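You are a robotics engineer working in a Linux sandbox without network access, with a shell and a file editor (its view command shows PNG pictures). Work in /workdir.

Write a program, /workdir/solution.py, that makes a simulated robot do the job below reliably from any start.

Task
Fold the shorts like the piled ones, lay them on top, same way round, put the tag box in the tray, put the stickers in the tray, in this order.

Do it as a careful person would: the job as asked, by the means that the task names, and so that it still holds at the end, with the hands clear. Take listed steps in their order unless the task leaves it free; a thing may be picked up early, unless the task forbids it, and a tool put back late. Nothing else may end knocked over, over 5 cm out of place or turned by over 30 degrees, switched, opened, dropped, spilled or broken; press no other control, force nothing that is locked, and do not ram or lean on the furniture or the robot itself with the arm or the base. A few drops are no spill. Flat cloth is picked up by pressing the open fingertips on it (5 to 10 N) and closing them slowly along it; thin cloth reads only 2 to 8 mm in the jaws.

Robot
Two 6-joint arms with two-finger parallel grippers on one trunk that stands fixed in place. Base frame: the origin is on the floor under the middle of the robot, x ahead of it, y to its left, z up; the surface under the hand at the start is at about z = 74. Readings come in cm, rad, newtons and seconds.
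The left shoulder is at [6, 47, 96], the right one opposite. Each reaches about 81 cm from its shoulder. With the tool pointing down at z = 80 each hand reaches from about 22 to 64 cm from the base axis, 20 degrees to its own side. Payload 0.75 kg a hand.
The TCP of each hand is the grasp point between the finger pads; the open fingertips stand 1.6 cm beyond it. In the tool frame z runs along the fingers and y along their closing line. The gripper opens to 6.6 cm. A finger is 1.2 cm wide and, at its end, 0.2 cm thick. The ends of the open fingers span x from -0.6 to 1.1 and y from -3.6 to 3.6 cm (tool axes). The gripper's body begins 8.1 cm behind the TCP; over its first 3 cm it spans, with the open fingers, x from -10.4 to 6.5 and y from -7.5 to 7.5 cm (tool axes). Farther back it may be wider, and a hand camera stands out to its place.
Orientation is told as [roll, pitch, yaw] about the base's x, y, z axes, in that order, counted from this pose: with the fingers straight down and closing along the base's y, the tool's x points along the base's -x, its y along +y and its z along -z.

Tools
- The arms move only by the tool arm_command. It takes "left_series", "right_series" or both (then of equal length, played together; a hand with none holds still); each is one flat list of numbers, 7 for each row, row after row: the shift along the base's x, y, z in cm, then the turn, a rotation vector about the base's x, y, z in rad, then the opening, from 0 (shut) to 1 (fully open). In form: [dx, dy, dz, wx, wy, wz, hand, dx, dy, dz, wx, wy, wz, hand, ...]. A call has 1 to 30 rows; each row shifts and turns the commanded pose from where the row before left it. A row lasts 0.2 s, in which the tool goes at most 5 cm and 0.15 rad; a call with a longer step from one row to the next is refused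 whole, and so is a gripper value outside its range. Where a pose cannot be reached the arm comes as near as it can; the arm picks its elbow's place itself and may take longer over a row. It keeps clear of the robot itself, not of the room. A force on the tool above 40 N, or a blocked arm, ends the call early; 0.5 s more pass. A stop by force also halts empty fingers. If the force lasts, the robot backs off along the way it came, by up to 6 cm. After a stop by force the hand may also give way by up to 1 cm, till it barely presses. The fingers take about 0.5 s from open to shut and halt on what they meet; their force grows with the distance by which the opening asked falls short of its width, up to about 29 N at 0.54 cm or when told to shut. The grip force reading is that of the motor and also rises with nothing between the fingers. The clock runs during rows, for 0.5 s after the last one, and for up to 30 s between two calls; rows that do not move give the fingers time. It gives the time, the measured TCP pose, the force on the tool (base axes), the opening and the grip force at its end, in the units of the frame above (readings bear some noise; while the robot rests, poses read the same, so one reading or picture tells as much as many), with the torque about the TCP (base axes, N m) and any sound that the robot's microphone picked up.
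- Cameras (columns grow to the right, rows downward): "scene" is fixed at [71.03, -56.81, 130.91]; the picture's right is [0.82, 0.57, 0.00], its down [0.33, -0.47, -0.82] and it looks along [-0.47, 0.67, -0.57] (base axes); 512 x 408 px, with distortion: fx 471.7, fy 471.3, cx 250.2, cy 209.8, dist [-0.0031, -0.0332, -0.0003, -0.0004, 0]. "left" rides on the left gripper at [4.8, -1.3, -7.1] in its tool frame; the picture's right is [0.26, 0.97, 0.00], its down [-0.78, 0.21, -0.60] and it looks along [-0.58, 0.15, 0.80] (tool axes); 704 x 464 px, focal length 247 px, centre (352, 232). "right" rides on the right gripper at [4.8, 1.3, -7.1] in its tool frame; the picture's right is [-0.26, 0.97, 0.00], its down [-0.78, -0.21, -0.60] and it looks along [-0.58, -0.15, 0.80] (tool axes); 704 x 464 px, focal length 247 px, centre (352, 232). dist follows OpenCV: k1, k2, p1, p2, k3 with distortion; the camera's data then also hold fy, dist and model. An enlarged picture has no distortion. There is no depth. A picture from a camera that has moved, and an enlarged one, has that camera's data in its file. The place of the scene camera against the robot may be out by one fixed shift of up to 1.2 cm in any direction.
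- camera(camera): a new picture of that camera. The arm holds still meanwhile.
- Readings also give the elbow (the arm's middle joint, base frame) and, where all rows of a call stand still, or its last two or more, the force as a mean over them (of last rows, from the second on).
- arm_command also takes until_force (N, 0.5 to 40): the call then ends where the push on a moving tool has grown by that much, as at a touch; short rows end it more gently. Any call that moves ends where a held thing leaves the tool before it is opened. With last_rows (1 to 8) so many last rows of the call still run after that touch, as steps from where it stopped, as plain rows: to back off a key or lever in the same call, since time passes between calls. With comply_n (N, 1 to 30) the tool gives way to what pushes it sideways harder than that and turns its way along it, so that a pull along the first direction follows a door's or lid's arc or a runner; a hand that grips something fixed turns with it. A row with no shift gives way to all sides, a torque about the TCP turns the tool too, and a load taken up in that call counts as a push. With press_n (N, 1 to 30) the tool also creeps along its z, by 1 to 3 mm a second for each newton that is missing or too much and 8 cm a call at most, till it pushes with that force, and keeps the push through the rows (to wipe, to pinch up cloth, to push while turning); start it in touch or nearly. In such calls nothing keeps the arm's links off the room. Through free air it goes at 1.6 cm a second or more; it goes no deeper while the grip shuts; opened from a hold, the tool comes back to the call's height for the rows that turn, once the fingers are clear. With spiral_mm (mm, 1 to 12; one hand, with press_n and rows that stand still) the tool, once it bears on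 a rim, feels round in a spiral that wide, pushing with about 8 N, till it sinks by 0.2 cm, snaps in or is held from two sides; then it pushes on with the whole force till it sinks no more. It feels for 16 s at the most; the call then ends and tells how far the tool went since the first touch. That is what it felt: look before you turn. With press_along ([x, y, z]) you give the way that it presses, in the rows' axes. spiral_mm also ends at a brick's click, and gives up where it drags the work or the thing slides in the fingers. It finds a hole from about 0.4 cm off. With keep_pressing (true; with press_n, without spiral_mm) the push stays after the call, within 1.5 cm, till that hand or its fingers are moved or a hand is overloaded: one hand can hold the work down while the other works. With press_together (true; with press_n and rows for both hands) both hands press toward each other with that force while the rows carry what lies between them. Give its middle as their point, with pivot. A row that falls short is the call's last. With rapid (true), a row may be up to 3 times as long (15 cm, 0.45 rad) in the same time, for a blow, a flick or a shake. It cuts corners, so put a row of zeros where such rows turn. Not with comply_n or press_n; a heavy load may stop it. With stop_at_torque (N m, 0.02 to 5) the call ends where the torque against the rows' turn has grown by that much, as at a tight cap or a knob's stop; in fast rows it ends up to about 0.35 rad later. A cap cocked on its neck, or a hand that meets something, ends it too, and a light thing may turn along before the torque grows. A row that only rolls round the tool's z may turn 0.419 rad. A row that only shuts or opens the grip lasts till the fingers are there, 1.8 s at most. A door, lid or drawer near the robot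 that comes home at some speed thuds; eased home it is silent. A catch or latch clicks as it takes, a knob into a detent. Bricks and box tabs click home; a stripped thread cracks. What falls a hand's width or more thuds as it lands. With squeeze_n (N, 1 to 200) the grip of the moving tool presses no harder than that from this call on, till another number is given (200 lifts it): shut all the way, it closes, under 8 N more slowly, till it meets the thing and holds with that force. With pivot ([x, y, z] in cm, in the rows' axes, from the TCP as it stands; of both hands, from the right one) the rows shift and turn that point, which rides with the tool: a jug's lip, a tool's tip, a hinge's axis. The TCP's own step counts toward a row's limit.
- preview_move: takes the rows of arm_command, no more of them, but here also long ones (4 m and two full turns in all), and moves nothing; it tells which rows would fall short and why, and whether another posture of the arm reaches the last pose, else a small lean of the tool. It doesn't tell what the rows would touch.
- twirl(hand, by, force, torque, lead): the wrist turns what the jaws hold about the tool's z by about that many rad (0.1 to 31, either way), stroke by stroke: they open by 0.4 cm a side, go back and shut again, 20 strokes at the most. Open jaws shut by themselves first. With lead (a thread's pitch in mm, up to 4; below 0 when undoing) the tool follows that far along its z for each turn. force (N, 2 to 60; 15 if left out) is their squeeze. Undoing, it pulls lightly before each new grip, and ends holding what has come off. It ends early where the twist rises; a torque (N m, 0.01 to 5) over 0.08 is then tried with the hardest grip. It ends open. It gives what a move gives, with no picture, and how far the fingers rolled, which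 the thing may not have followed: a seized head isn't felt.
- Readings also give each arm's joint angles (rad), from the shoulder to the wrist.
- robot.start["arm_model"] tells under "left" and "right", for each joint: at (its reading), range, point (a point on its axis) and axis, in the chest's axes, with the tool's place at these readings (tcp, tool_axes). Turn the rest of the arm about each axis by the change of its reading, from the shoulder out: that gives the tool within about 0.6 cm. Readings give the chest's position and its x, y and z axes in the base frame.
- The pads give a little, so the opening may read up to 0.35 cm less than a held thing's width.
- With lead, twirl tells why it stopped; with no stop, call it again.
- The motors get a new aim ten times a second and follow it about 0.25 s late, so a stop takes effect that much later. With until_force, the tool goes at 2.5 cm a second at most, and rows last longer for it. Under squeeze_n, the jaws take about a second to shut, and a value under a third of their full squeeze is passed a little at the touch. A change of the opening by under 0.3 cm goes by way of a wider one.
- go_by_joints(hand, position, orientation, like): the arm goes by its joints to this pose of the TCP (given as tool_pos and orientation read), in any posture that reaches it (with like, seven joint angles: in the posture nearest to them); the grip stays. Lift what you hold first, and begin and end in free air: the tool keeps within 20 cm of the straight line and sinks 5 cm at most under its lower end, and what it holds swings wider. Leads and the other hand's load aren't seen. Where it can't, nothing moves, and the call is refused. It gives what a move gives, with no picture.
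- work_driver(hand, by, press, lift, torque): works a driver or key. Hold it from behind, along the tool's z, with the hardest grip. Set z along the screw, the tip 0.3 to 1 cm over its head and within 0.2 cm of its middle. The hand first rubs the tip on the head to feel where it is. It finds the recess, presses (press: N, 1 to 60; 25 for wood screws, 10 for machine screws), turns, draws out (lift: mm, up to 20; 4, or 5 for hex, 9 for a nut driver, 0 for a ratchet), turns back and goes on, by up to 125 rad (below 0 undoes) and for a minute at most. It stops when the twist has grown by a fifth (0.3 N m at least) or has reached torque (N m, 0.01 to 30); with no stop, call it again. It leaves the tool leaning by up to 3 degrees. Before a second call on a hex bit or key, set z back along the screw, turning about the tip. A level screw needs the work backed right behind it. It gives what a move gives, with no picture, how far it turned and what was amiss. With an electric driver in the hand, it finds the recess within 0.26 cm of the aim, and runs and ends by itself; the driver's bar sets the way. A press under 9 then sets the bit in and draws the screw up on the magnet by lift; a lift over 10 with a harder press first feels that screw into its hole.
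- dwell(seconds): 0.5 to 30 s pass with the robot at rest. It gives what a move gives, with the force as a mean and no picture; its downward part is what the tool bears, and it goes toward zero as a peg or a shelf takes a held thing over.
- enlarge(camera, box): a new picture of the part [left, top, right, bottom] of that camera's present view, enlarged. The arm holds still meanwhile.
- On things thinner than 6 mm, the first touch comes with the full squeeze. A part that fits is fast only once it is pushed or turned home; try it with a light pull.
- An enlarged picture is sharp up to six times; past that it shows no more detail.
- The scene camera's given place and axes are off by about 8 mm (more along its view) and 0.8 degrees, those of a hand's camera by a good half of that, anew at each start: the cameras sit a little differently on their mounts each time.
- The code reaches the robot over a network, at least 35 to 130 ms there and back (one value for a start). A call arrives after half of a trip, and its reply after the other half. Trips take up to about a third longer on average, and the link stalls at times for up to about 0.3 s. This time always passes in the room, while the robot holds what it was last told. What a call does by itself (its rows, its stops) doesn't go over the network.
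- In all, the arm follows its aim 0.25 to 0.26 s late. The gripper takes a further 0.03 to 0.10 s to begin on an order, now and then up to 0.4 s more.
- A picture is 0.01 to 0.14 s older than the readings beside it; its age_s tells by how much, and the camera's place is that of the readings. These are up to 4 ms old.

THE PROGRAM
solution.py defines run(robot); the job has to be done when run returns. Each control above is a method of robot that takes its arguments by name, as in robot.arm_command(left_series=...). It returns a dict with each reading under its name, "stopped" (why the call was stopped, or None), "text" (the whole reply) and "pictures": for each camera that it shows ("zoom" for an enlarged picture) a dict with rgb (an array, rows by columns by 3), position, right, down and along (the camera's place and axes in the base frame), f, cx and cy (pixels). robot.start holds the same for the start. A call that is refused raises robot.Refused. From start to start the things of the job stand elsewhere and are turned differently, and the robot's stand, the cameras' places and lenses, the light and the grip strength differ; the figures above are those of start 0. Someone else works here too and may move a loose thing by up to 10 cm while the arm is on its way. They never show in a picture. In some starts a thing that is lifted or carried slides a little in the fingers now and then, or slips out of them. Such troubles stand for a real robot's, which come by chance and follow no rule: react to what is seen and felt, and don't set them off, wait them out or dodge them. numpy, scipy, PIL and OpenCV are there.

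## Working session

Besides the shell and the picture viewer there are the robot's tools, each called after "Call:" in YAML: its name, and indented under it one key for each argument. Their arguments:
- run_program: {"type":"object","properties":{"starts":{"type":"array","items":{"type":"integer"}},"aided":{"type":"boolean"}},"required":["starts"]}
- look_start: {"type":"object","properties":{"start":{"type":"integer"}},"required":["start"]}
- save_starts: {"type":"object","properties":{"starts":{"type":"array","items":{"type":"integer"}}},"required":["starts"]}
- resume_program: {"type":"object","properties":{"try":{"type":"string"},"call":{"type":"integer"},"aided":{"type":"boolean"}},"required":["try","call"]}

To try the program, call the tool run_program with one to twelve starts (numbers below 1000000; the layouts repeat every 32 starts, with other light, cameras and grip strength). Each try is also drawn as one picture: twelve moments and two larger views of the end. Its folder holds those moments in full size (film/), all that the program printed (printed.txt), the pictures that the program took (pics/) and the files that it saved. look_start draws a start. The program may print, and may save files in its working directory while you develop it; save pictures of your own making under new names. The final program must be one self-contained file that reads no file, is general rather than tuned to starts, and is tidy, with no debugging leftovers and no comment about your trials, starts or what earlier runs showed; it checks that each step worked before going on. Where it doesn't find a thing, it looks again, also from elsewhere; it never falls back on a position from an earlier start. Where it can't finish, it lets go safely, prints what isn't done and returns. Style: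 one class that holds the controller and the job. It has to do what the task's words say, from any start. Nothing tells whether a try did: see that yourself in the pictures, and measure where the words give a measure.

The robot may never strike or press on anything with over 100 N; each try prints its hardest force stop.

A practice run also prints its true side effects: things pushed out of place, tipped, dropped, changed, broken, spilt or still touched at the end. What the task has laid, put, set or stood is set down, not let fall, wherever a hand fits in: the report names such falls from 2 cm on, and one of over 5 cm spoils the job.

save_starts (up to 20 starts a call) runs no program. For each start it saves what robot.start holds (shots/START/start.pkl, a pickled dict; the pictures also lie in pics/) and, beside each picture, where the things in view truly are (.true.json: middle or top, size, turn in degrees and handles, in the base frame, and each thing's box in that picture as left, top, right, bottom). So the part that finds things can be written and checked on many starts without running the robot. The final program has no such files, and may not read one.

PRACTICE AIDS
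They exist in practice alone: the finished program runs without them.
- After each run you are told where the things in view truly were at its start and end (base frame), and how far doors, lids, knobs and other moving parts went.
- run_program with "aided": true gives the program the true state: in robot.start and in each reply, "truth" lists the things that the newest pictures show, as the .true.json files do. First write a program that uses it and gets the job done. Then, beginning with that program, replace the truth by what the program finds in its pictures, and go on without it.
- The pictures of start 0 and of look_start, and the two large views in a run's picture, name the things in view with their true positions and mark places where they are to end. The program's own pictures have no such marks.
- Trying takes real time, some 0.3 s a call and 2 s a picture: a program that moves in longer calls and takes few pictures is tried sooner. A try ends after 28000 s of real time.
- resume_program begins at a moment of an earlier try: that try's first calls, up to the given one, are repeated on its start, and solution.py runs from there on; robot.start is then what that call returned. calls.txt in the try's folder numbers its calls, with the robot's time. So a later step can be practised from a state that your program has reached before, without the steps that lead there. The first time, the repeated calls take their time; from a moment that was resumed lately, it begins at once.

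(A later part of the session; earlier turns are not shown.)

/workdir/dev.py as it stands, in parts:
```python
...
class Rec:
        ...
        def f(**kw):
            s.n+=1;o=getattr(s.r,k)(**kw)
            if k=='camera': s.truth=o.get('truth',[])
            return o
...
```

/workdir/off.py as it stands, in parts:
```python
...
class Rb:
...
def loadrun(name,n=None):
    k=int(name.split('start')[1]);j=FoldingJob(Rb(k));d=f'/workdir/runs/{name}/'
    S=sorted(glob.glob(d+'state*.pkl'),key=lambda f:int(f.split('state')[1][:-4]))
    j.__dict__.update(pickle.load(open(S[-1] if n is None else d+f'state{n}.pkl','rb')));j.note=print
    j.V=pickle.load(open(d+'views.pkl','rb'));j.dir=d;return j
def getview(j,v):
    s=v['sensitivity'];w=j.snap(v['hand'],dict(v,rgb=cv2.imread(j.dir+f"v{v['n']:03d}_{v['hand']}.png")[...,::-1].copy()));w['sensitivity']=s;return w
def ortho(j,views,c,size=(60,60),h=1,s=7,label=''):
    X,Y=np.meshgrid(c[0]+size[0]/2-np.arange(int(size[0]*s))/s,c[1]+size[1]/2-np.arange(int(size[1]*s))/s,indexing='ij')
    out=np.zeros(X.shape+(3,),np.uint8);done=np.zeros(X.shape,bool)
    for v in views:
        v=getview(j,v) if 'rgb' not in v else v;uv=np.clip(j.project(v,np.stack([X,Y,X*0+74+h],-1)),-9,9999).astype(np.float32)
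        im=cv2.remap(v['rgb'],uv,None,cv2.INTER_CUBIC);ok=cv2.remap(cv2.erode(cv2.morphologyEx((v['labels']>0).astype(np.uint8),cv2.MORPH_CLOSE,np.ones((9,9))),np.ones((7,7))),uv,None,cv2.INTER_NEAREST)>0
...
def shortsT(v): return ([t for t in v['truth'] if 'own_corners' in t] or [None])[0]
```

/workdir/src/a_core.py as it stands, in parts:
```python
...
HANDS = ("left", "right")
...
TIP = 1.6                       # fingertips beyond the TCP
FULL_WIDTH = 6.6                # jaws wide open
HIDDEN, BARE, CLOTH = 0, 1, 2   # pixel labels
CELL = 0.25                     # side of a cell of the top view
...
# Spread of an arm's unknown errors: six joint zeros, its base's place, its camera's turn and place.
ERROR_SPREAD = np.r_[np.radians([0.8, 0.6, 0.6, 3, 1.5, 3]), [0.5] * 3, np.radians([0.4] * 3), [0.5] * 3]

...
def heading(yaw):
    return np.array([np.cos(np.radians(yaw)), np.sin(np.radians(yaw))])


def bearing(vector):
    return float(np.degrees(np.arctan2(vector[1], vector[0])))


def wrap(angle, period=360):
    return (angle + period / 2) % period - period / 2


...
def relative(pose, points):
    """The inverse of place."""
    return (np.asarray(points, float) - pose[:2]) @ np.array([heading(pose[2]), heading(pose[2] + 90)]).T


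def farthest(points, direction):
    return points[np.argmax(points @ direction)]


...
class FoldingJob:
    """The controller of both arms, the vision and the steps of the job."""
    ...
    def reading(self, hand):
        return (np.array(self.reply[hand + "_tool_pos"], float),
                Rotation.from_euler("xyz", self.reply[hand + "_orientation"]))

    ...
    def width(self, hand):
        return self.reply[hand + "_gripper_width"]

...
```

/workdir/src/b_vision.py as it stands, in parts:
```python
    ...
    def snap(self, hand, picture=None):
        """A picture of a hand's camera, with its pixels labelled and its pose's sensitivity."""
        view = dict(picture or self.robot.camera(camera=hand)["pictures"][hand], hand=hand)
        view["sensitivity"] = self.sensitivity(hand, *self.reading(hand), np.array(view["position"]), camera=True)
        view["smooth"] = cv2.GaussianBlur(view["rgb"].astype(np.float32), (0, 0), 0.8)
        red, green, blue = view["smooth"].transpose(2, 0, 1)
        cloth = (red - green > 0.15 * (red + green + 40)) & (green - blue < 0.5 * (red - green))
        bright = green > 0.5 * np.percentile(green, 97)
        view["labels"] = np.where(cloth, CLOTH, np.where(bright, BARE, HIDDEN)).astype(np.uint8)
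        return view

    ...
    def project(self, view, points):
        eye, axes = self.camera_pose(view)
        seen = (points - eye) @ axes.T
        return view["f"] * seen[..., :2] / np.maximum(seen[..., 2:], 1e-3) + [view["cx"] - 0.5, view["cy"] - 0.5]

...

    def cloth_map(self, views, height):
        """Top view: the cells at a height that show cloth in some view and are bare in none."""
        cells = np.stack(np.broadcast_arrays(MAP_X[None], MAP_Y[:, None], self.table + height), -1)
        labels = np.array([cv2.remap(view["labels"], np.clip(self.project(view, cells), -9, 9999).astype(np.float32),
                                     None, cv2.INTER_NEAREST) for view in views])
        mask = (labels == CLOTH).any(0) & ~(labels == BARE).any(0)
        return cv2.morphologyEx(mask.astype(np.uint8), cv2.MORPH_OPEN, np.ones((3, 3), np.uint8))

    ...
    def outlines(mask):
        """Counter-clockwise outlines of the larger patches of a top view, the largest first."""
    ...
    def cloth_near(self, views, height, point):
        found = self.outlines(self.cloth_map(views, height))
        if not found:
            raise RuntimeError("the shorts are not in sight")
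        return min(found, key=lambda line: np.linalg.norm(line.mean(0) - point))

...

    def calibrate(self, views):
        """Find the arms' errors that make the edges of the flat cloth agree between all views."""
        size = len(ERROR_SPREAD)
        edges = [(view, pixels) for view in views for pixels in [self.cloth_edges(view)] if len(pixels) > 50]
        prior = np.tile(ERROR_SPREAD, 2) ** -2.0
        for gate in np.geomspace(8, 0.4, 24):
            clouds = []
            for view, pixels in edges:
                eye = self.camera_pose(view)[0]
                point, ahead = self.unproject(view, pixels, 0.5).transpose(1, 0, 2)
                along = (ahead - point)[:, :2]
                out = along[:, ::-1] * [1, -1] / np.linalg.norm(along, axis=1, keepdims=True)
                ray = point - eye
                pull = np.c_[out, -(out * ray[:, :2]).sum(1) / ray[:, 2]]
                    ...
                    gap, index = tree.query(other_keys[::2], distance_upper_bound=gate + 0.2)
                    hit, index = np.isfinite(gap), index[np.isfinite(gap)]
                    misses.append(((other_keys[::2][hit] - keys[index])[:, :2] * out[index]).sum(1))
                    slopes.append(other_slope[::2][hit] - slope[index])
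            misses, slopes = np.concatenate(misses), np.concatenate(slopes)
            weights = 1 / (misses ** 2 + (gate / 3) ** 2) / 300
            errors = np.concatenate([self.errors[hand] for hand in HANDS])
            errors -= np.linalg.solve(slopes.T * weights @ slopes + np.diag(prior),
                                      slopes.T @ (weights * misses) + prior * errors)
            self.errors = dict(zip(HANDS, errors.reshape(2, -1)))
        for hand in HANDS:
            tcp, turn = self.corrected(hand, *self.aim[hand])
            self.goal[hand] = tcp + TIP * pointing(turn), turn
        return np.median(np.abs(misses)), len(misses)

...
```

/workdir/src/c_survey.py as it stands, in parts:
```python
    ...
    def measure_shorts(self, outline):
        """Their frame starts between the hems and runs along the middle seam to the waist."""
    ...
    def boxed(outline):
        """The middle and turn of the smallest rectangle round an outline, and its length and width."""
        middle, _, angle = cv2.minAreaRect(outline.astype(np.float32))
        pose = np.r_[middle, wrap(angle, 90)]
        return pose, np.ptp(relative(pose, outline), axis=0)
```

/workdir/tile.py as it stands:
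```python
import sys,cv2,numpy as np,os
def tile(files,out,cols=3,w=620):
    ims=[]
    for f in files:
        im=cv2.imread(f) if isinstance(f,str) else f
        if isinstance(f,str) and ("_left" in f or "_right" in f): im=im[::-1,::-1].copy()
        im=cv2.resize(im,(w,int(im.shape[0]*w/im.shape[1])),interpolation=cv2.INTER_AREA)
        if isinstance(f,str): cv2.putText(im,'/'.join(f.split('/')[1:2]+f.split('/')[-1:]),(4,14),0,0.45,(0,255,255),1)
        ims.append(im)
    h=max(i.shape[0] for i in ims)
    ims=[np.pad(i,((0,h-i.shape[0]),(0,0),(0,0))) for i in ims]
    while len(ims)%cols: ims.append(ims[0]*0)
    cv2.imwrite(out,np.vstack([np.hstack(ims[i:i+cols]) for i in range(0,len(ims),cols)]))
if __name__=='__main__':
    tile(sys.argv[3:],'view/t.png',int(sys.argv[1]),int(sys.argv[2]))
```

View /workdir/view/t.png

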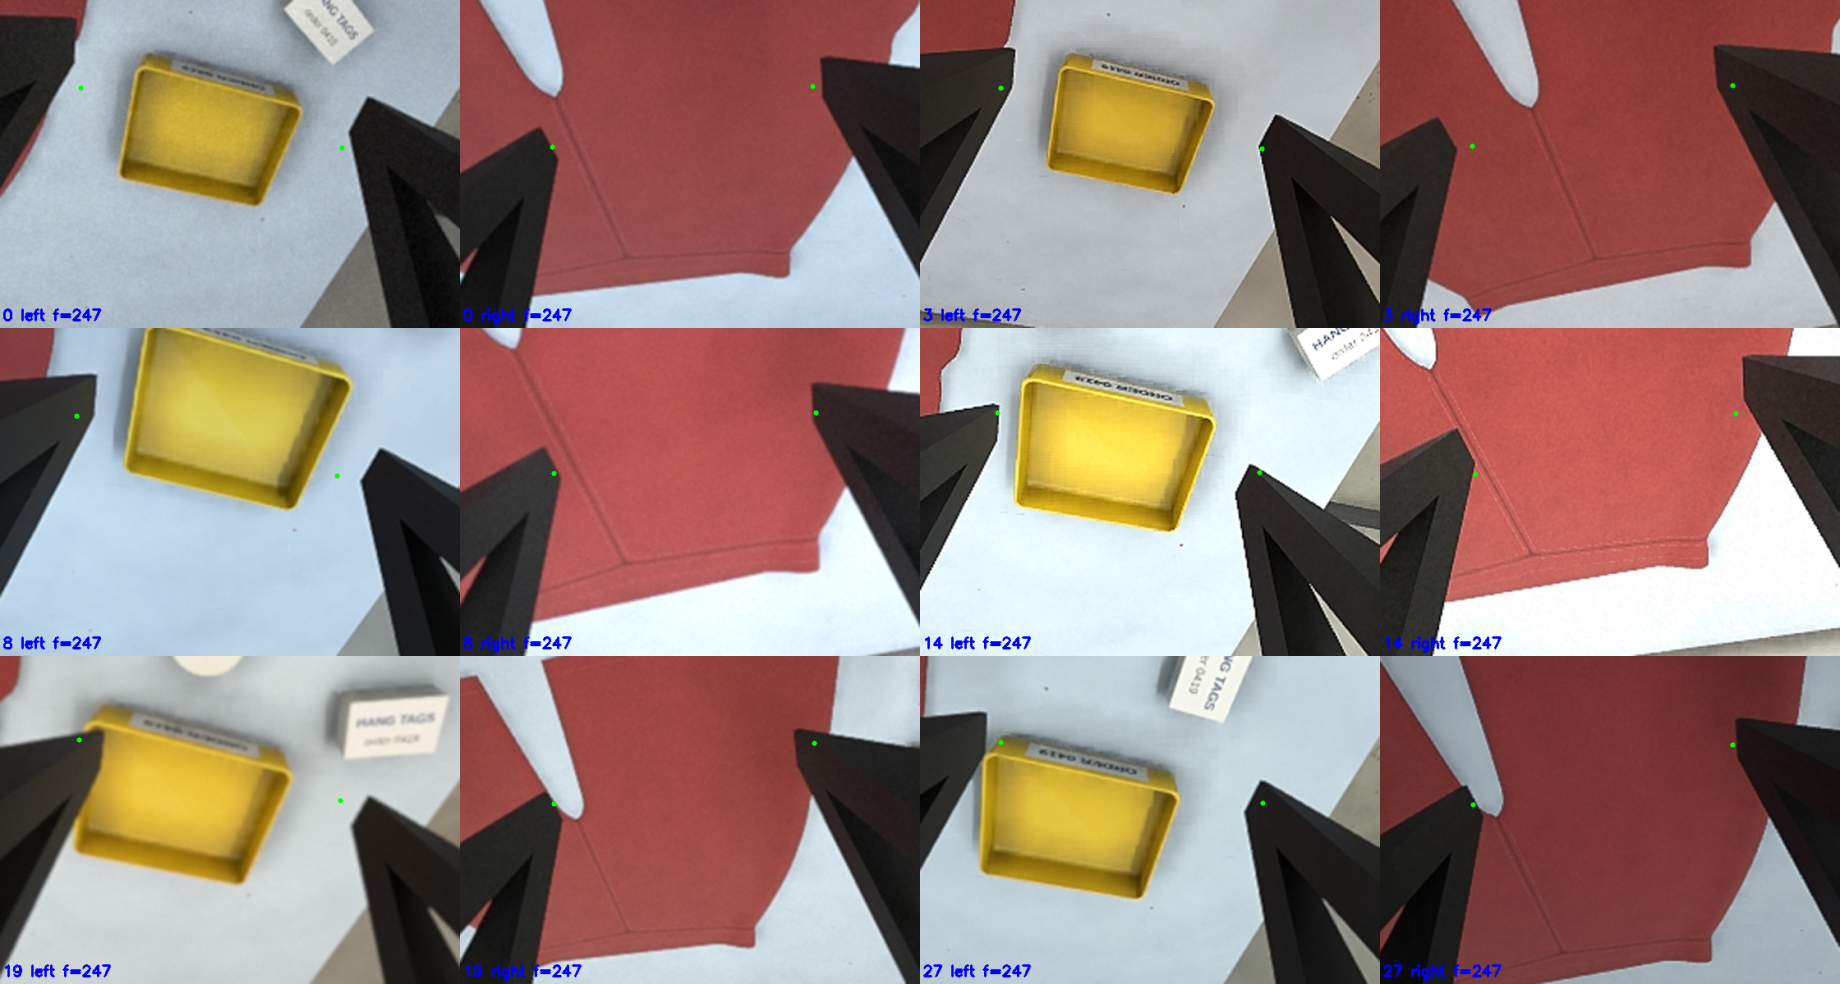

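```bash
cd /workdir && python3 - <<'EOF'
s=open('src/b_vision.py').read()
s=s.replace('''    def calibrate(self, views):
''','''    def find_mount(self, hand, views):
        """Find how far a camera sits off its given place from where it sees the open fingertips."""
        views = [view for view in views if view["hand"] == hand and view["open"]]
        fingers = np.argwhere(np.mean([view["labels"] == HIDDEN for view in views], 0) > 0.6)[:, ::-1]
        view = views[-1]
        tcp, turn = view["tool"]
        tips = tcp + turn.apply([[0, -FULL_WIDTH / 2, -TIP], [0, FULL_WIDTH / 2, -TIP]])
        seen = []
        for tip, other in (tips, tips[::-1]):
            pixel = self.project(view, tip)
            inward = bearing(self.project(view, other) - pixel)
            facing = inward + wrap(bearing(self.project(view, tip + turn.apply([1, 0, 0])) - pixel) + 90 - inward, 180)
            near = fingers[np.linalg.norm(fingers - pixel, axis=1) < 45]
            seen.append(np.mean([farthest(near, heading(facing + side)) for side in (-22, 22)], 0))

        def misses(shift):
            self.errors[hand][-3:] = shift
            return np.r_[(self.project(view, tips) - seen).ravel(), 2 * shift]

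        self.errors[hand][-3:] = optimize.least_squares(misses, np.zeros(3)).x
        return misses(self.errors[hand][-3:].copy())[:4]

    def calibrate(self, views):
''')
s=s.replace('''        view["smooth"] =''','''        view.update(tool=self.reading(hand), open=self.width(hand) > FULL_WIDTH - 0.15)
        view["smooth"] =''')
s=s.replace('''        for gate in np.geomspace(8''','''        assumed = np.concatenate([self.errors[hand] for hand in HANDS])
        for gate in np.geomspace(8''').replace("prior * errors)","prior * (errors - assumed))")
open('src/b_vision.py','w').write(s)
s=open('off.py').read()
s=s.replace("w['sensitivity']=s;return w","""w['sensitivity']=s
    if 'tool' in v: w['tool']=v['tool'];w['open']=v['open']
    else:
        p=j.robot.start['pictures'][v['hand']];t,R=j.reading(v['hand']);A=lambda q:np.array([q['right'],q['down'],q['along']]).T;D=Rotation.from_matrix(A(v)@A(p).T)
        w['tool']=(v['position']+D.apply(t-p['position']),D*R);w['open']=(w['labels'][330:400,340:364]!=0).mean()>.3 or w['smooth'][240:300,345:360].max(2).mean()>80
    return w""")
open('off.py','w').write(s)
EOF
cat > cal4.py <<'EOF'
from off import *
import off
for d in sorted(glob.glob('runs/016_*'))+sorted(glob.glob('runs/018_*')):
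    out=[]
    for mode in (0,1):
        S=sorted(int(f.split('state')[1][:-4]) for f in glob.glob(d+'/state*.pkl'))
        j=loadrun(d[5:],S[0]);j.note=lambda *a:0;V=[getview(j,v) for v in j.V if v['n']<=S[0]]
        j.errors={h:np.zeros(15) for h in HANDS};ERROR_SPREAD[12:]=(.5,.1)[mode]
        if mode: m=[j.find_mount(h,V) for h in HANDS];mt=np.r_[j.errors['left'][12:],j.errors['right'][12:]]
        r=j.calibrate(V[:-4]);R=[v for v in V[2:-4] if v['hand']=='right'];T=[shortsT(v) for v in V if shortsT(v)][0]
        j.measure_shorts(j.cloth_near(R,.5,T['centre'][:2]))
        C=np.array(T['own_corners'])[:,:2];e=j.lie-np.r_[C[:2].mean(0),0]
        P=[t for v in V for t in v['truth'] if t['name'].startswith('folded')];P=max(P,key=lambda t:t['centre'][2])
        pose,size=j.boxed(j.cloth_near(R[-2:]+V[-4:],3.2,P['centre'][:2]))
        out.append(f"{r[0]:.3f} e{e} {j.length:.1f} {j.hem_width:.1f} P{pose-np.r_[P['centre'][:2],P['yaw']+90]}{size}")
    np.set_printoptions(precision=1)
    print(d[5:],*out,mt,np.abs(m).max().round(1))
EOF
python3 cal4.py | sed 's/  */ /g;s/\[ /[/g'
```

```text
016_start0 0.052 e[43.69 -0.94 179.02] 43.2 31.4 P[-0.96 1.74 -2.77][26.54 29.83] 0.068 e[44.73 -2.02 178.78] 43.5 31.7 P[0.04 0.42 -1.44][26.79 30.77] [-3.3 -0.6 6.1 0.4 -0.4 0.9] 17.7
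016_start1 0.059 e[-0.1 0. -0.7] 47.8 31.6 P[-0.7 0.6 -0.1][28. 29.5] 0.142 e[-5.4 -8.4 14.2] 58.0 34.9 P[4.1 -18.4 11.7][39.7 53. ] [-3. -0.7 6.5 -4.3 0.8 7.1] 7.4
016_start14 0.122 e[31.9 0.8 -178.2] 32.0 31.5 P[-0.2 3.6 -3.1][26.5 29.9] 0.080 e[15. 29.1 -88.6] 60.1 17.2 P[1. 2.6 -1.4][26.1 30.2] [-1.8 -0.3 6.3 0.8 -0.3 -0.5] 9.6
016_start2 0.054 e[0.5 0. -0.3] 47.4 31.7 P[-0.6 1.8 -1.8][26.5 29.8] 0.130 e[0.4 -0.6 0. ] 47.7 32.0 P[-0.2 0.9 -0.8][26.8 30. ] [-0.7 -1.2 2.9 -0.8 -0.6 1.7] 8.1
016_start28 0.077 e[-0. -0.6 -0.6] 45.8 31.5 P[-1.1 1.1 -2.7][26.4 29.9] 0.090 e[-0.3 -0.4 -0.8] 45.6 31.4 P[-1.7 1.8 -3. ][26.1 29.8] [-1.7 -1. 4.2 0.4 0.4 -0.6] 10.5
016_start3 0.045 e[10.5 -29.6 78.8] 59.0 22.2 P[-0.1 2.3 -0.6][26.7 29.7] 0.158 e[12. -32.8 79.7] 62.2 23.4 P[1.1 -2.7 0.3][28.7 32.7] [-2.8 -0.6 6.7 -0.7 -0.4 3.1] 7.8
016_start4 0.034 e[41.6 -0.6 179.4] 40.8 31.6 P[-0.1 1.7 -1.8][26.8 29.3] 0.044 e[41.7 -1. 179.2] 40.7 31.5 P[-0.4 1.6 -1.5][26.4 29.3] [0.1 -0.9 0.3 0.4 -0.1 -0.7] 5.8
016_start5 0.056 e[-0.4 -0.4 -0.4] 47.9 31.6 P[-1.4 0.4 -1.2][26.6 29.5] 0.069 e[-0.3 0. -0.3] 48.0 31.6 P[-1.4 0.7 -0.8][26.5 29.3] [-2. 0.1 4.5 1. -0.2 -0.6] 2.6
016_start6 0.070 e[-0.4 -0.4 -0.6] 47.6 31.8 P[-1.5 0.2 -1. ][26.5 29.2] 0.110 e[-0.5 0.2 -0.2] 47.6 31.8 P[-1. 1. -1.][27. 29.2] [-4.4 -0.8 6.9 0.8 -0.1 -1.4] 7.5
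016_start7 0.077 e[-0.3 -0.2 -0.3] 47.7 31.7 P[-0.6 0.6 -1.1][28. 29.3] 0.130 e[-0.3 -0.5 -0.1] 47.7 31.6 P[-0.4 0.2 -0.9][28.3 29.3] [-0.7 -0.4 1.3 -0.3 -0.4 1.8] 10.2
016_start8 0.073 e[37.7 1.4 -179. ] 37.5 31.4 P[0.2 4.1 -0.6][26.1 30.1] 0.074 e[37.7 1.2 -179. ] 37.3 31.4 P[0.4 4.1 -0.3][26.1 30.1] [-3.3 -0.9 5.5 0.3 -0. -0. ] 14.4
016_start9 0.074 e[0.2 0.1 -0.3] 45.4 31.5 P[-0.6 1.9 -0.7][26.4 29.7] 0.236 e[12.5 -32.1 76.9] 60.1 28.1 P[-0. -1.5 -1.1][28.1 31.6] [-1.7 -0.4 4.1 -1.1 -0.6 3. ] 10.5
018_start0 0.060 e[0.6 0. 0.1] 47.5 31.5 P[0.2 0.9 -1.3][26.2 29.1] 0.081 e[0.3 0.7 0.7] 47.6 31.5 P[0.7 1.6 -0.7][26.4 29.3] [-0.5 1. 2.4 0.3 -0.1 -0.5] 10.6
018_start1 0.059 e[-0.2 0.1 -0.2] 47.6 31.8 P[-0.9 0.9 -0.9][26.4 29.1] 0.067 e[-0.1 0. -0.5] 47.4 31.9 P[-0.8 0.6 -1.8][25.9 29.3] [0.3 -0.1 -0.4 -0.1 -0.1 -0.4] 8.2
018_start10 0.066 e[0.2 0.2 0.5] 47.2 31.6 P[0.2 1.1 -0.8][26.9 29.5] 0.075 e[0.3 0. -0.2] 46.7 31.5 P[-0.1 0.9 -2.4][26.4 29.3] [0.6 -0.1 0. 0.1 -0.4 -0. ] 1.8
018_start12 0.052 e[-0.7 0.2 0.4] 47.6 31.6 P[-0.5 0.9 -0.6][26.5 29.4] 0.060 e[-0.5 0.1 -0.3] 47.4 31.7 P[-0.8 0.7 -2. ][26. 29.3] [0.9 -0.4 -0.7 1.1 -0.3 -0.6] 5.8
018_start14 0.093 e[1. -0.2 -0.3] 47.6 31.7 P[0.4 0.5 -2.8][26.6 29.4] 0.096 e[1. -0.1 -0.5] 47.4 31.6 P[0.4 0.5 -2.3][26.4 29.2] [-0.5 0.1 0.4 0.9 -0.2 -0.2] 0.7
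018_start2 0.081 e[0.4 0. -0. ] 47.3 31.7 P[-0.1 0.7 -0.8][26.6 29.1] 0.088 e[0.5 0. -0.4] 47.2 31.6 P[-0.2 0.7 -1.6][26.5 29. ] [0. -0. 0.4 0.1 -0.1 0.1] 1.5
018_start26 0.067 e[0.2 -0.1 -0.3] 47.5 31.5 P[-0.4 0.8 -2.1][26.5 29.5] 0.072 e[0.2 -0.2 -0.5] 47.5 31.5 P[-0.4 0.5 -2.1][26.3 29.4] [0.7 -0. -0.4 0.2 0.2 -0.1] 4.6
018_start28 0.062 e[-0.2 -0.2 -0.4] 47.5 31.9 P[-1.1 0.5 -2.7][26.4 29.3] 0.065 e[-0.1 -0.1 -0.6] 47.4 31.9 P[-1. 0.5 -2.7][26.4 29.1] [-0. 0.4 -0. 0.4 0.4 -0.5] 10.2
018_start6 0.067 e[-0.4 -0.4 -0.7] 47.4 31.9 P[-1.6 0.1 -1. ][26.7 29. ] 0.075 e[-0.3 -0.4 -0.8] 47.2 31.7 P[-1.4 -0. -1. ][26.7 28.7] [0.1 0. 0.5 0.8 -0.1 -1.4] 1.0
018_start8 0.057 e[0.3 -0. 0.1] 47.3 31.8 P[-0. 0.7 -1.1][26.5 29.4] 0.068 e[0.4 -0.2 -0.6] 47.2 31.7 P[-0.4 0.3 -2.1][26.2 29.4] [0.8 -0.4 -0.4 0.1 -0.1 -0.2] 6.5
```

```bash
cd /workdir && cat > cal5.py <<'EOF'
from off import *
ims=[]
for d in ['018_start0','018_start28','018_start8','018_start14']:
    d='runs/'+d;S=sorted(int(f.split('state')[1][:-4]) for f in glob.glob(d+'/state*.pkl'))
    j=loadrun(d[5:],S[0]);V=[getview(j,v) for v in j.V if v['n']<=S[0]];j.errors={h:np.zeros(15) for h in HANDS}
    print([int(v['open']) for v in V])
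    for h in HANDS:
        print(j.find_mount(h,V));W=[v for v in V if v['hand']==h and v['open']];v=W[-1]
        m=np.mean([w['labels']==0 for w in W],0)
        im=cv2.resize(np.uint8(np.dstack([m]*3)*255)[130:280,220:500],None,fx=2,fy=2,interpolation=0)
        t,R=v['tool']
        for s in(-3.3,3.3):
            u=j.project(v,t+R.apply([0,s,-1.6]));cv2.circle(im,tuple(np.int32((u+.5-[220,130])*2)),3,(0,0,255),-1)
        ims.append(im)
tile(ims,'view/t.png',4,460)
EOF
python3 cal5.py
```

```text
[1, 1, 0, 1, 0, 1, 0, 1, 0, 1, 0, 1, 0, 1, 1, 1, 0, 1, 1, 1, 0, 1, 0, 1]
[ -3.1    9.97   3.58 -10.6 ]
[ 0.12 -0.05 -0.12  0.05]
[1, 1, 0, 1, 0, 1, 0, 1, 0, 1, 0, 1, 0, 1, 0, 1, 0, 1, 0, 1, 0, 1, 0, 1]
[ 0.07 -0.15 -0.01  0.17]
[ 2.56 10.17 -2.23 -9.13]
[1, 1, 0, 1, 0, 1, 0, 1, 0, 1, 0, 1, 0, 1, 0, 1, 0, 1, 0, 1, 1, 1, 0, 1]
[-0.06  0.65 -0.03 -0.68]
[ 1.57  6.52 -1.42 -5.88]
[1, 1, 0, 1, 0, 1, 0, 1, 0, 1, 0, 1, 0, 1, 0, 1, 0, 1, 0, 1, 0, 1, 0, 1]
[-0.19  0.17  0.25 -0.22]
[ 0.29  0.68 -0.25 -0.52]
```

View /workdir/view/t.png

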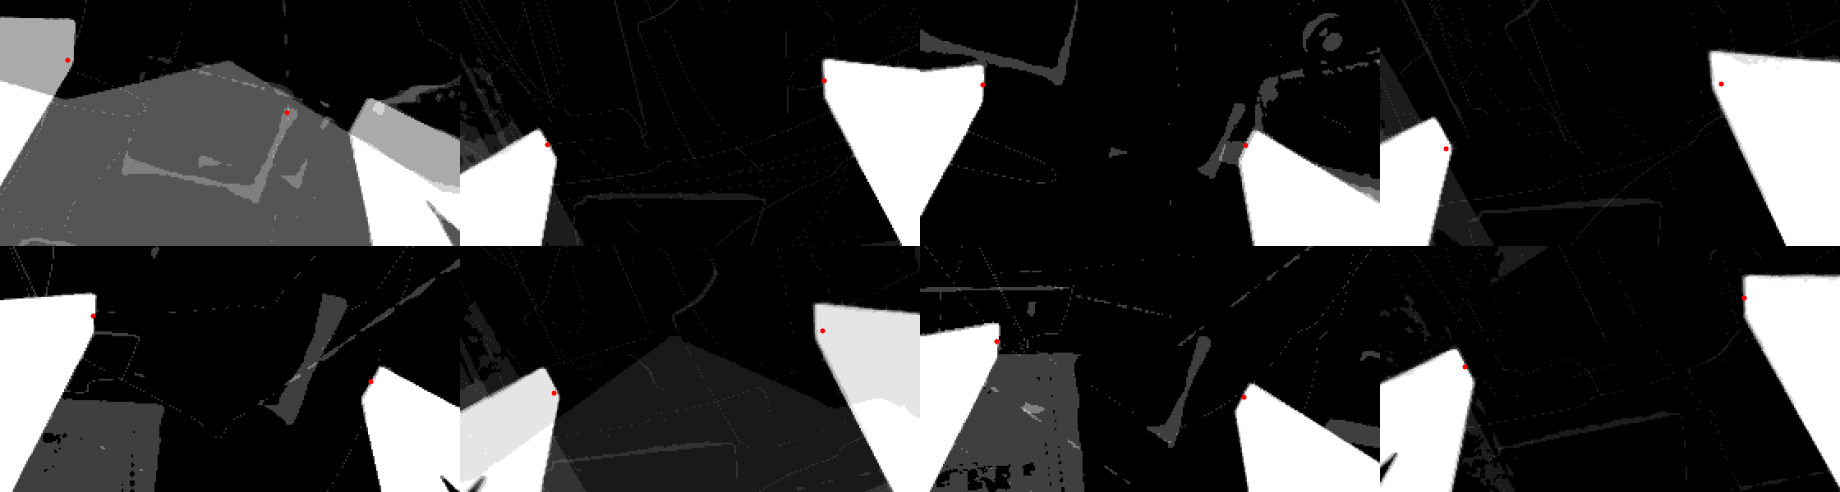

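```bash
cd /workdir && sed -i 's/for side in (-22, 22)/for side in (-13, 13)/' src/b_vision.py && sed -i "s/sorted(glob.glob('runs\/016_\*'))+//; s/^        j.errors={h:np.zeros(15)/        [v.update(open=i==0 or i%2==1) for i,v in enumerate(V)];j.errors={h:np.zeros(15)/" cal4.py && python3 cal4.py | sed 's/  */ /g;s/\[ /[/g'; for k in 0 1 10 12 14 2 26 28 6 8; do echo $k $(grep -E 'w 0\.[0-9]+ [68] $' runs/018_start$k/log.txt | sed -E 's/.*\. ([lr]) tip \[ *[-0-9.]+ +[-0-9.]+ +([0-9.]+).*/\1\2/'); done
```

```text
018_start0 0.060 e[0.61 0.03 0.06] 47.5 31.5 P[0.22 0.91 -1.34][26.2 29.11] 0.065 e[0.79 -0.12 -0.39] 47.4 31.5 P[0.19 0.56 -1.34][26.17 28.99] [1.1 0.2 -0.2 0.3 -0.2 -0.4] 0.8
018_start1 0.059 e[-0.2 0.1 -0.2] 47.6 31.8 P[-0.9 0.9 -0.9][26.4 29.1] 0.075 e[-0.1 0.1 -0.5] 47.3 31.9 P[-1. 0.7 -1.7][26.2 29.1] [0.3 -0.1 -0.4 0.2 0. 0.5] 0.7
018_start10 0.066 e[0.2 0.2 0.5] 47.2 31.6 P[0.2 1.1 -0.8][26.9 29.5] 0.075 e[0.3 0. -0.2] 46.7 31.5 P[-0.2 1. -2.4][26.5 29.3] [0.6 -0.1 0. 0.1 -0.4 0. ] 0.8
018_start12 0.052 e[-0.7 0.2 0.4] 47.6 31.6 P[-0.5 0.9 -0.6][26.5 29.4] 0.060 e[-0.5 0. -0.3] 47.4 31.6 P[-0.7 0.6 -2. ][26.2 29.1] [1. -0.4 -0.5 1. -0.3 -0.5] 0.9
018_start14 0.093 e[1. -0.2 -0.3] 47.6 31.7 P[0.4 0.5 -2.8][26.6 29.4] 0.096 e[1. -0.1 -0.4] 47.4 31.6 P[0.5 0.5 -2. ][26.4 29.1] [-0.6 0.1 0.4 0.8 -0.2 -0.2] 0.5
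018_start2 0.081 e[0.4 0. -0. ] 47.3 31.7 P[-0.1 0.7 -0.8][26.6 29.1] 0.088 e[0.5 0. -0.4] 47.2 31.6 P[-0.2 0.7 -1.6][26.5 29. ] [0. -0. 0.5 0. -0.1 0.2] 0.9
018_start26 0.067 e[0.2 -0.1 -0.3] 47.5 31.5 P[-0.4 0.8 -2.1][26.5 29.5] 0.074 e[0.2 -0.2 -0.5] 47.5 31.4 P[-0.5 0.5 -2.5][26.4 29.5] [0.7 -0. -0.4 0.3 0.3 0.1] 0.4
018_start28 0.062 e[-0.2 -0.2 -0.4] 47.5 31.9 P[-1.1 0.5 -2.7][26.4 29.3] 0.069 e[-0.1 -0.1 -0.6] 47.3 31.8 P[-0.9 0.4 -2.4][26.4 29.1] [-0. 0.4 -0. 0.6 0.5 -0.1] 0.4
018_start6 0.067 e[-0.4 -0.4 -0.7] 47.4 31.9 P[-1.6 0.1 -1. ][26.7 29. ] 0.075 e[-0.3 -0.4 -0.9] 47.2 31.9 P[-1.4 -0.1 -1. ][26.7 28.7] [0.3 -0. 0.3 0.7 -0.1 -1.3] 2.5
018_start8 0.057 e[0.3 -0. 0.1] 47.3 31.8 P[-0. 0.7 -1.1][26.5 29.4] 0.069 e[0.4 -0.2 -0.5] 47.1 31.7 P[-0.3 0.3 -2. ][26.3 29.4] [0.7 -0.4 -0.4 0.2 -0. 0. ] 1.0
0 r74.9 r74.4
1 r75.5 r74.9 l75.1 r75.1
10 r74.6 r74.2 l74.8 r74.4
12 r74.6 r73.9
14 r75. r74.4 l75.6 r74.5
2 r75.2 r74.9 l75.4 r74.9
26 r75.2 r74.6 l74.8 r74.6
28 r74.9 r74.8 l74.5 r77.8
6
8 r74.6 r74.1 l74.6 r74.4
```

```bash
cd /workdir && python3 - <<'EOF'
s=open('src/a_core.py').read()
s=s.replace("HIDDEN, BARE, CLOTH = 0, 1, 2   # pixel labels","HIDDEN, BARE, CLOTH, TRAY = range(4)  # pixel labels")
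s=s.replace("np.radians([0.4] * 3), [0.5] * 3]","np.radians([0.4] * 3), [0.15] * 3]\nSIZES = {\"tag box\": (7.0, 4.5, 2.8), \"stickers\": (5.4, 5.4, 2.6)}\nTRAY_RIM, TRAY_FLOOR = 4.0, 0.4")
open('src/a_core.py','w').write(s)
s=open('src/b_vision.py').read()
s=s.replace('''        view["labels"] = np.where(cloth, CLOTH, np.where(bright, BARE, HIDDEN)).astype(np.uint8)''','''        yellow = green - blue > 0.18 * (green + blue + 60)
        view["labels"] = np.select([cloth, yellow, bright], [CLOTH, TRAY, BARE], HIDDEN).astype(np.uint8)''')
s=s.replace('''    def cloth_map(self, views, height):
        """Top view: the cells at a height that show cloth in some view and are bare in none."""''','''    def top_view(self, views, height, kind=CLOTH):
        """The cells at a height that show this kind of surface in some view and another in none."""''')
s=s.replace("mask = (labels == CLOTH).any(0) & ~(labels == BARE).any(0)","mask = (labels == kind).any(0) & np.isin(labels, (kind, HIDDEN)).all(0)").replace("cloth_map","top_view")
open('src/b_vision.py','w').write(s)
s=open('src/c_survey.py').read().replace("cloth_map","top_view");open('src/c_survey.py','w').write(s)
EOF
cat > src/f_tray.py <<'EOF'
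    # ------------------------------------------------------------------ the tray

    @staticmethod
    def top_face(name, yaw, cell):
        """A picture of a thing's white top face: the box's rectangle or the roll's ring."""
        length, width, _ = SIZES[name]
        steps = np.arange(-round(4.5 / cell), round(4.5 / cell) + 1) * cell
        own = np.abs(relative(np.array([0, 0, yaw]), np.stack(np.meshgrid(steps, steps), -1)))
        if name == "tag box":
            inside = ([length / 2, width / 2] - own).min(-1)
        else:
            radius = np.linalg.norm(own, axis=-1)
            inside = np.minimum(width / 2 - radius, radius - 0.235 * width)
        return np.clip(0.5 + inside / (2 * cell), 0, 1).astype(np.float32)

    def spot_thing(self, view, name, around, reach, base=0.0):
        """The plane pose at which a thing's top face fits the view's edges best, and the fit (0 to 1)."""
        cell = CELL / 2
        steps = np.arange(-reach - 5, reach + 5, cell)
        cells = np.stack(np.broadcast_arrays(around[0] + steps[None], around[1] + steps[:, None],
                                             self.table + base + SIZES[name][2]), -1)
        pixels = np.clip(self.project(view, cells), -9, 9999).astype(np.float32)
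        white = cv2.remap(view["smooth"].min(2), pixels, None, cv2.INTER_LINEAR, borderMode=cv2.BORDER_REPLICATE)
        pale = (cv2.remap(view["labels"], pixels, None, cv2.INTER_NEAREST) == BARE).astype(np.float32)
        slopes = np.array(np.gradient(cv2.GaussianBlur(white, (0, 0), 1)))
        slopes /= np.linalg.norm(slopes, axis=0) + 1.5
        best = (None, -1.0)
        for yaw in range(0, 180, 3 if name == "tag box" else 180):
            face = self.top_face(name, yaw, cell)
            edges = np.array(np.gradient(face))
            fit = sum(cv2.filter2D(slope, -1, edge) for slope, edge in zip(slopes, edges))
            fit *= cv2.filter2D(pale, -1, face / face.sum()) / np.linalg.norm(edges, axis=0).sum()
            fit[np.linalg.norm(cells[..., :2] - around[:2], axis=-1) > reach] = 0
            if fit.max() > best[1]:
                best = np.r_[cells.reshape(-1, 3)[fit.argmax(), :2], yaw], fit.max()
        return best

EOF
cat > det1.py <<'EOF'
from off import *
import time
np.set_printoptions(precision=1)
M=[]
for k in range(32):
    j=FoldingJob(Rb(k))
    for h in HANDS:
        try:
            r=j.find_mount(h,[j.snap(h,j.robot.start['pictures'][h])])
            if abs(r).max()<1.5: M.append(j.errors[h][12:])
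        except Exception as e: print(k,h,e)
print(len(M),np.mean(M,0).round(2).tolist(),np.std(M,0).round(2).tolist(),Rb(0).start['arm_model']['left']['range'])
for d in sorted(glob.glob('runs/018_*')):
    S=sorted(int(f.split('state')[1][:-4]) for f in glob.glob(d+'/state*.pkl'))
    j=loadrun(d[5:],S[0]);V=[getview(j,v) for v in j.V if v['n']<=S[0] and v['hand']=='left'][1:];T={t['name']:t for v in V for t in v['truth']}
    for name in SIZES:
        o=[]
        for v in V[:2]+V[4:]:
            t0=time.time();p,f=j.spot_thing(v,name,np.array(T['tray']['centre'])+[-10,0,0],28);o.append(f"{p[:2]-T[name]['centre'][:2]}{wrap(p[2]-T[name]['yaw'],180):.0f} {f:.2f}")
        print(d[9:],name[:3],*o,round(time.time()-t0,1))
    L=j.outlines(j.top_view(V,4,TRAY));p,s=j.boxed(L[0]);print('   tray',len(L),p-np.r_[T['tray']['centre'][:2],0],s)
EOF
python3 det1.py | sed 's/  */ /g;s/\[ /[/g'
```

```text
25 [0.29, -0.13, 0.24] [0.62, 0.51, 1.13] [[-3.05433, 3.05433], [-1.81514, 1.22173], [0.0, 0.0], [0.03491, 3.10669], [-3.05433, 3.05433], [-1.8326, 2.19911], [-3.05433, 3.05433]]
start0 tag [0.1 0.1]-1 0.90 [0.1 0.1]-1 0.89 [0.1 0.2]-1 0.90 [0.1 0.2]-1 0.90 2.6
start0 sti [0.2 -0. ]4 0.92 [0.1 -0. ]4 0.91 [0.1 -0. ]4 0.92 [0.1 -0. ]4 0.92 0.1
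 tray 1 [-0.4 -0. -0. ] [14. 16.3]
start1 tag [-0.2 0.3]0 0.91 [-0.2 0.4]0 0.92 [8.8 -9.2]-33 0.58 [8.8 -9.2]-33 0.56 2.6
start1 sti [-0. 0.2]89 0.91 [-0.1 0.2]89 0.92 [-0.1 0.4]89 0.93 [-0.1 0.4]89 0.92 0.1
 tray 1 [-0.9 0.1 0. ] [14.5 16. ]
start10 tag [-0.6 0.4]2 0.89 [-0.6 0.4]2 0.90 [-4.6 -23.2]5 0.54 [8.5 -24.6]62 0.52 2.9
start10 sti [-0.4 0.3]-36 0.93 [-0.5 0.3]-36 0.92 [-0.4 0.3]-36 0.60 [-0.4 0.3]-36 0.67 0.1
 tray 1 [-1. 0.2 0. ] [13.7 16.2]
start12 tag [-1.2 0.4]0 0.89 [-1.2 0.4]0 0.88 [7. -27.3]-30 0.60 [7.9 -27.9]-81 0.49 2.5
start12 sti [-1.1 0.2]66 0.91 [-1.1 0.2]66 0.91 [12.6 -9.5]66 0.37 [11.8 -9.5]66 0.31 0.1
 tray 1 [-1.5 0.3 -0.2] [14.2 16.3]
start14 tag [9. -27.6]26 0.53 [16.4 -29.3]29 0.61 [8. -27.4]23 0.54 [8.1 -27.6]20 0.54 2.5
start14 sti [1.3 -0.3]58 0.92 [1.1 -0.1]58 0.92 [0.9 -0.1]58 0.92 [1.1 -0.2]58 0.92 0.1
 tray 1 [0.3 -0.3 -1.2] [14.5 16.3]
start2 tag [0.2 0.3]0 0.75 [16.4 4.3]-78 0.46 [13.6 -25.7]54 0.54 [16.8 -28.1]18 0.55 2.8
start2 sti [0.3 0.2]10 0.87 [0.1 0.3]10 0.65 [14. -10.8]10 0.35 [14. -10.9]10 0.33 0.1
 tray 1 [-0.5 -0.1 0. ] [13.7 16. ]
start26 tag [0.1 -0.1]-2 0.90 [0.1 -0.1]-2 0.89 [10.5 -19.2]67 0.48 [13. -18.9]-56 0.58 2.6
start26 sti [0.1 -0.1]-33 0.91 [0.1 -0.1]-33 0.91 [11.2 -8.8]-33 0.30 [14.2 -9.1]-33 0.33 0.1
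 tray 1 [-0.5 -0.3 -0. ] [14.2 16.3]
start28 tag [-0.3 -0.4]-1 0.90 [-0.3 -0.4]-1 0.90 [-0.3 -0.4]2 0.86 [-0.3 -0.4]2 0.86 2.5
start28 sti [-0.2 -0.1]33 0.85 [-0.2 -0.1]33 0.85 [10.6 -26.8]33 0.31 [12.1 -27.5]33 0.29 0.1
 tray 1 [-0.6 -0.5 -0. ] [13.9 16.3]
start6 tag [-0.1 -0.3]-1 0.89 [-0.1 -0.3]-1 0.89 [11.6 -12.6]-49 0.47 [17.4 -15.3]-19 0.49 2.6
start6 sti [-0.3 -0.3]-4 0.90 [-0.3 -0.3]-4 0.91 [-0.2 -0.3]-4 0.73 [-0.2 -0.3]-4 0.73 0.1
 tray 1 [-0.7 -0.6 0. ] [13.7 16. ]
start8 tag [0. 0.]0 0.87 [0. 0.1]0 0.86 [12.8 -25.5]-24 0.49 [11. -25.1]-36 0.54 2.5
start8 sti [0.1 0.1]-23 0.92 [0.1 0.1]-23 0.93 [21.8 -12.8]-23 0.30 [15.6 -12.1]-23 0.32 0.1
 tray 1 [-0.4 -0. 0. ] [14. 16.2]
```

```bash
cd /workdir && L=$(ls runs/018_start14/v*left.png | sed -n '3p;7p'); M=$(ls runs/018_start2/v*left.png | sed -n '3p'); python3 tile.py 3 640 $L $M
```

```text
(no output)
```

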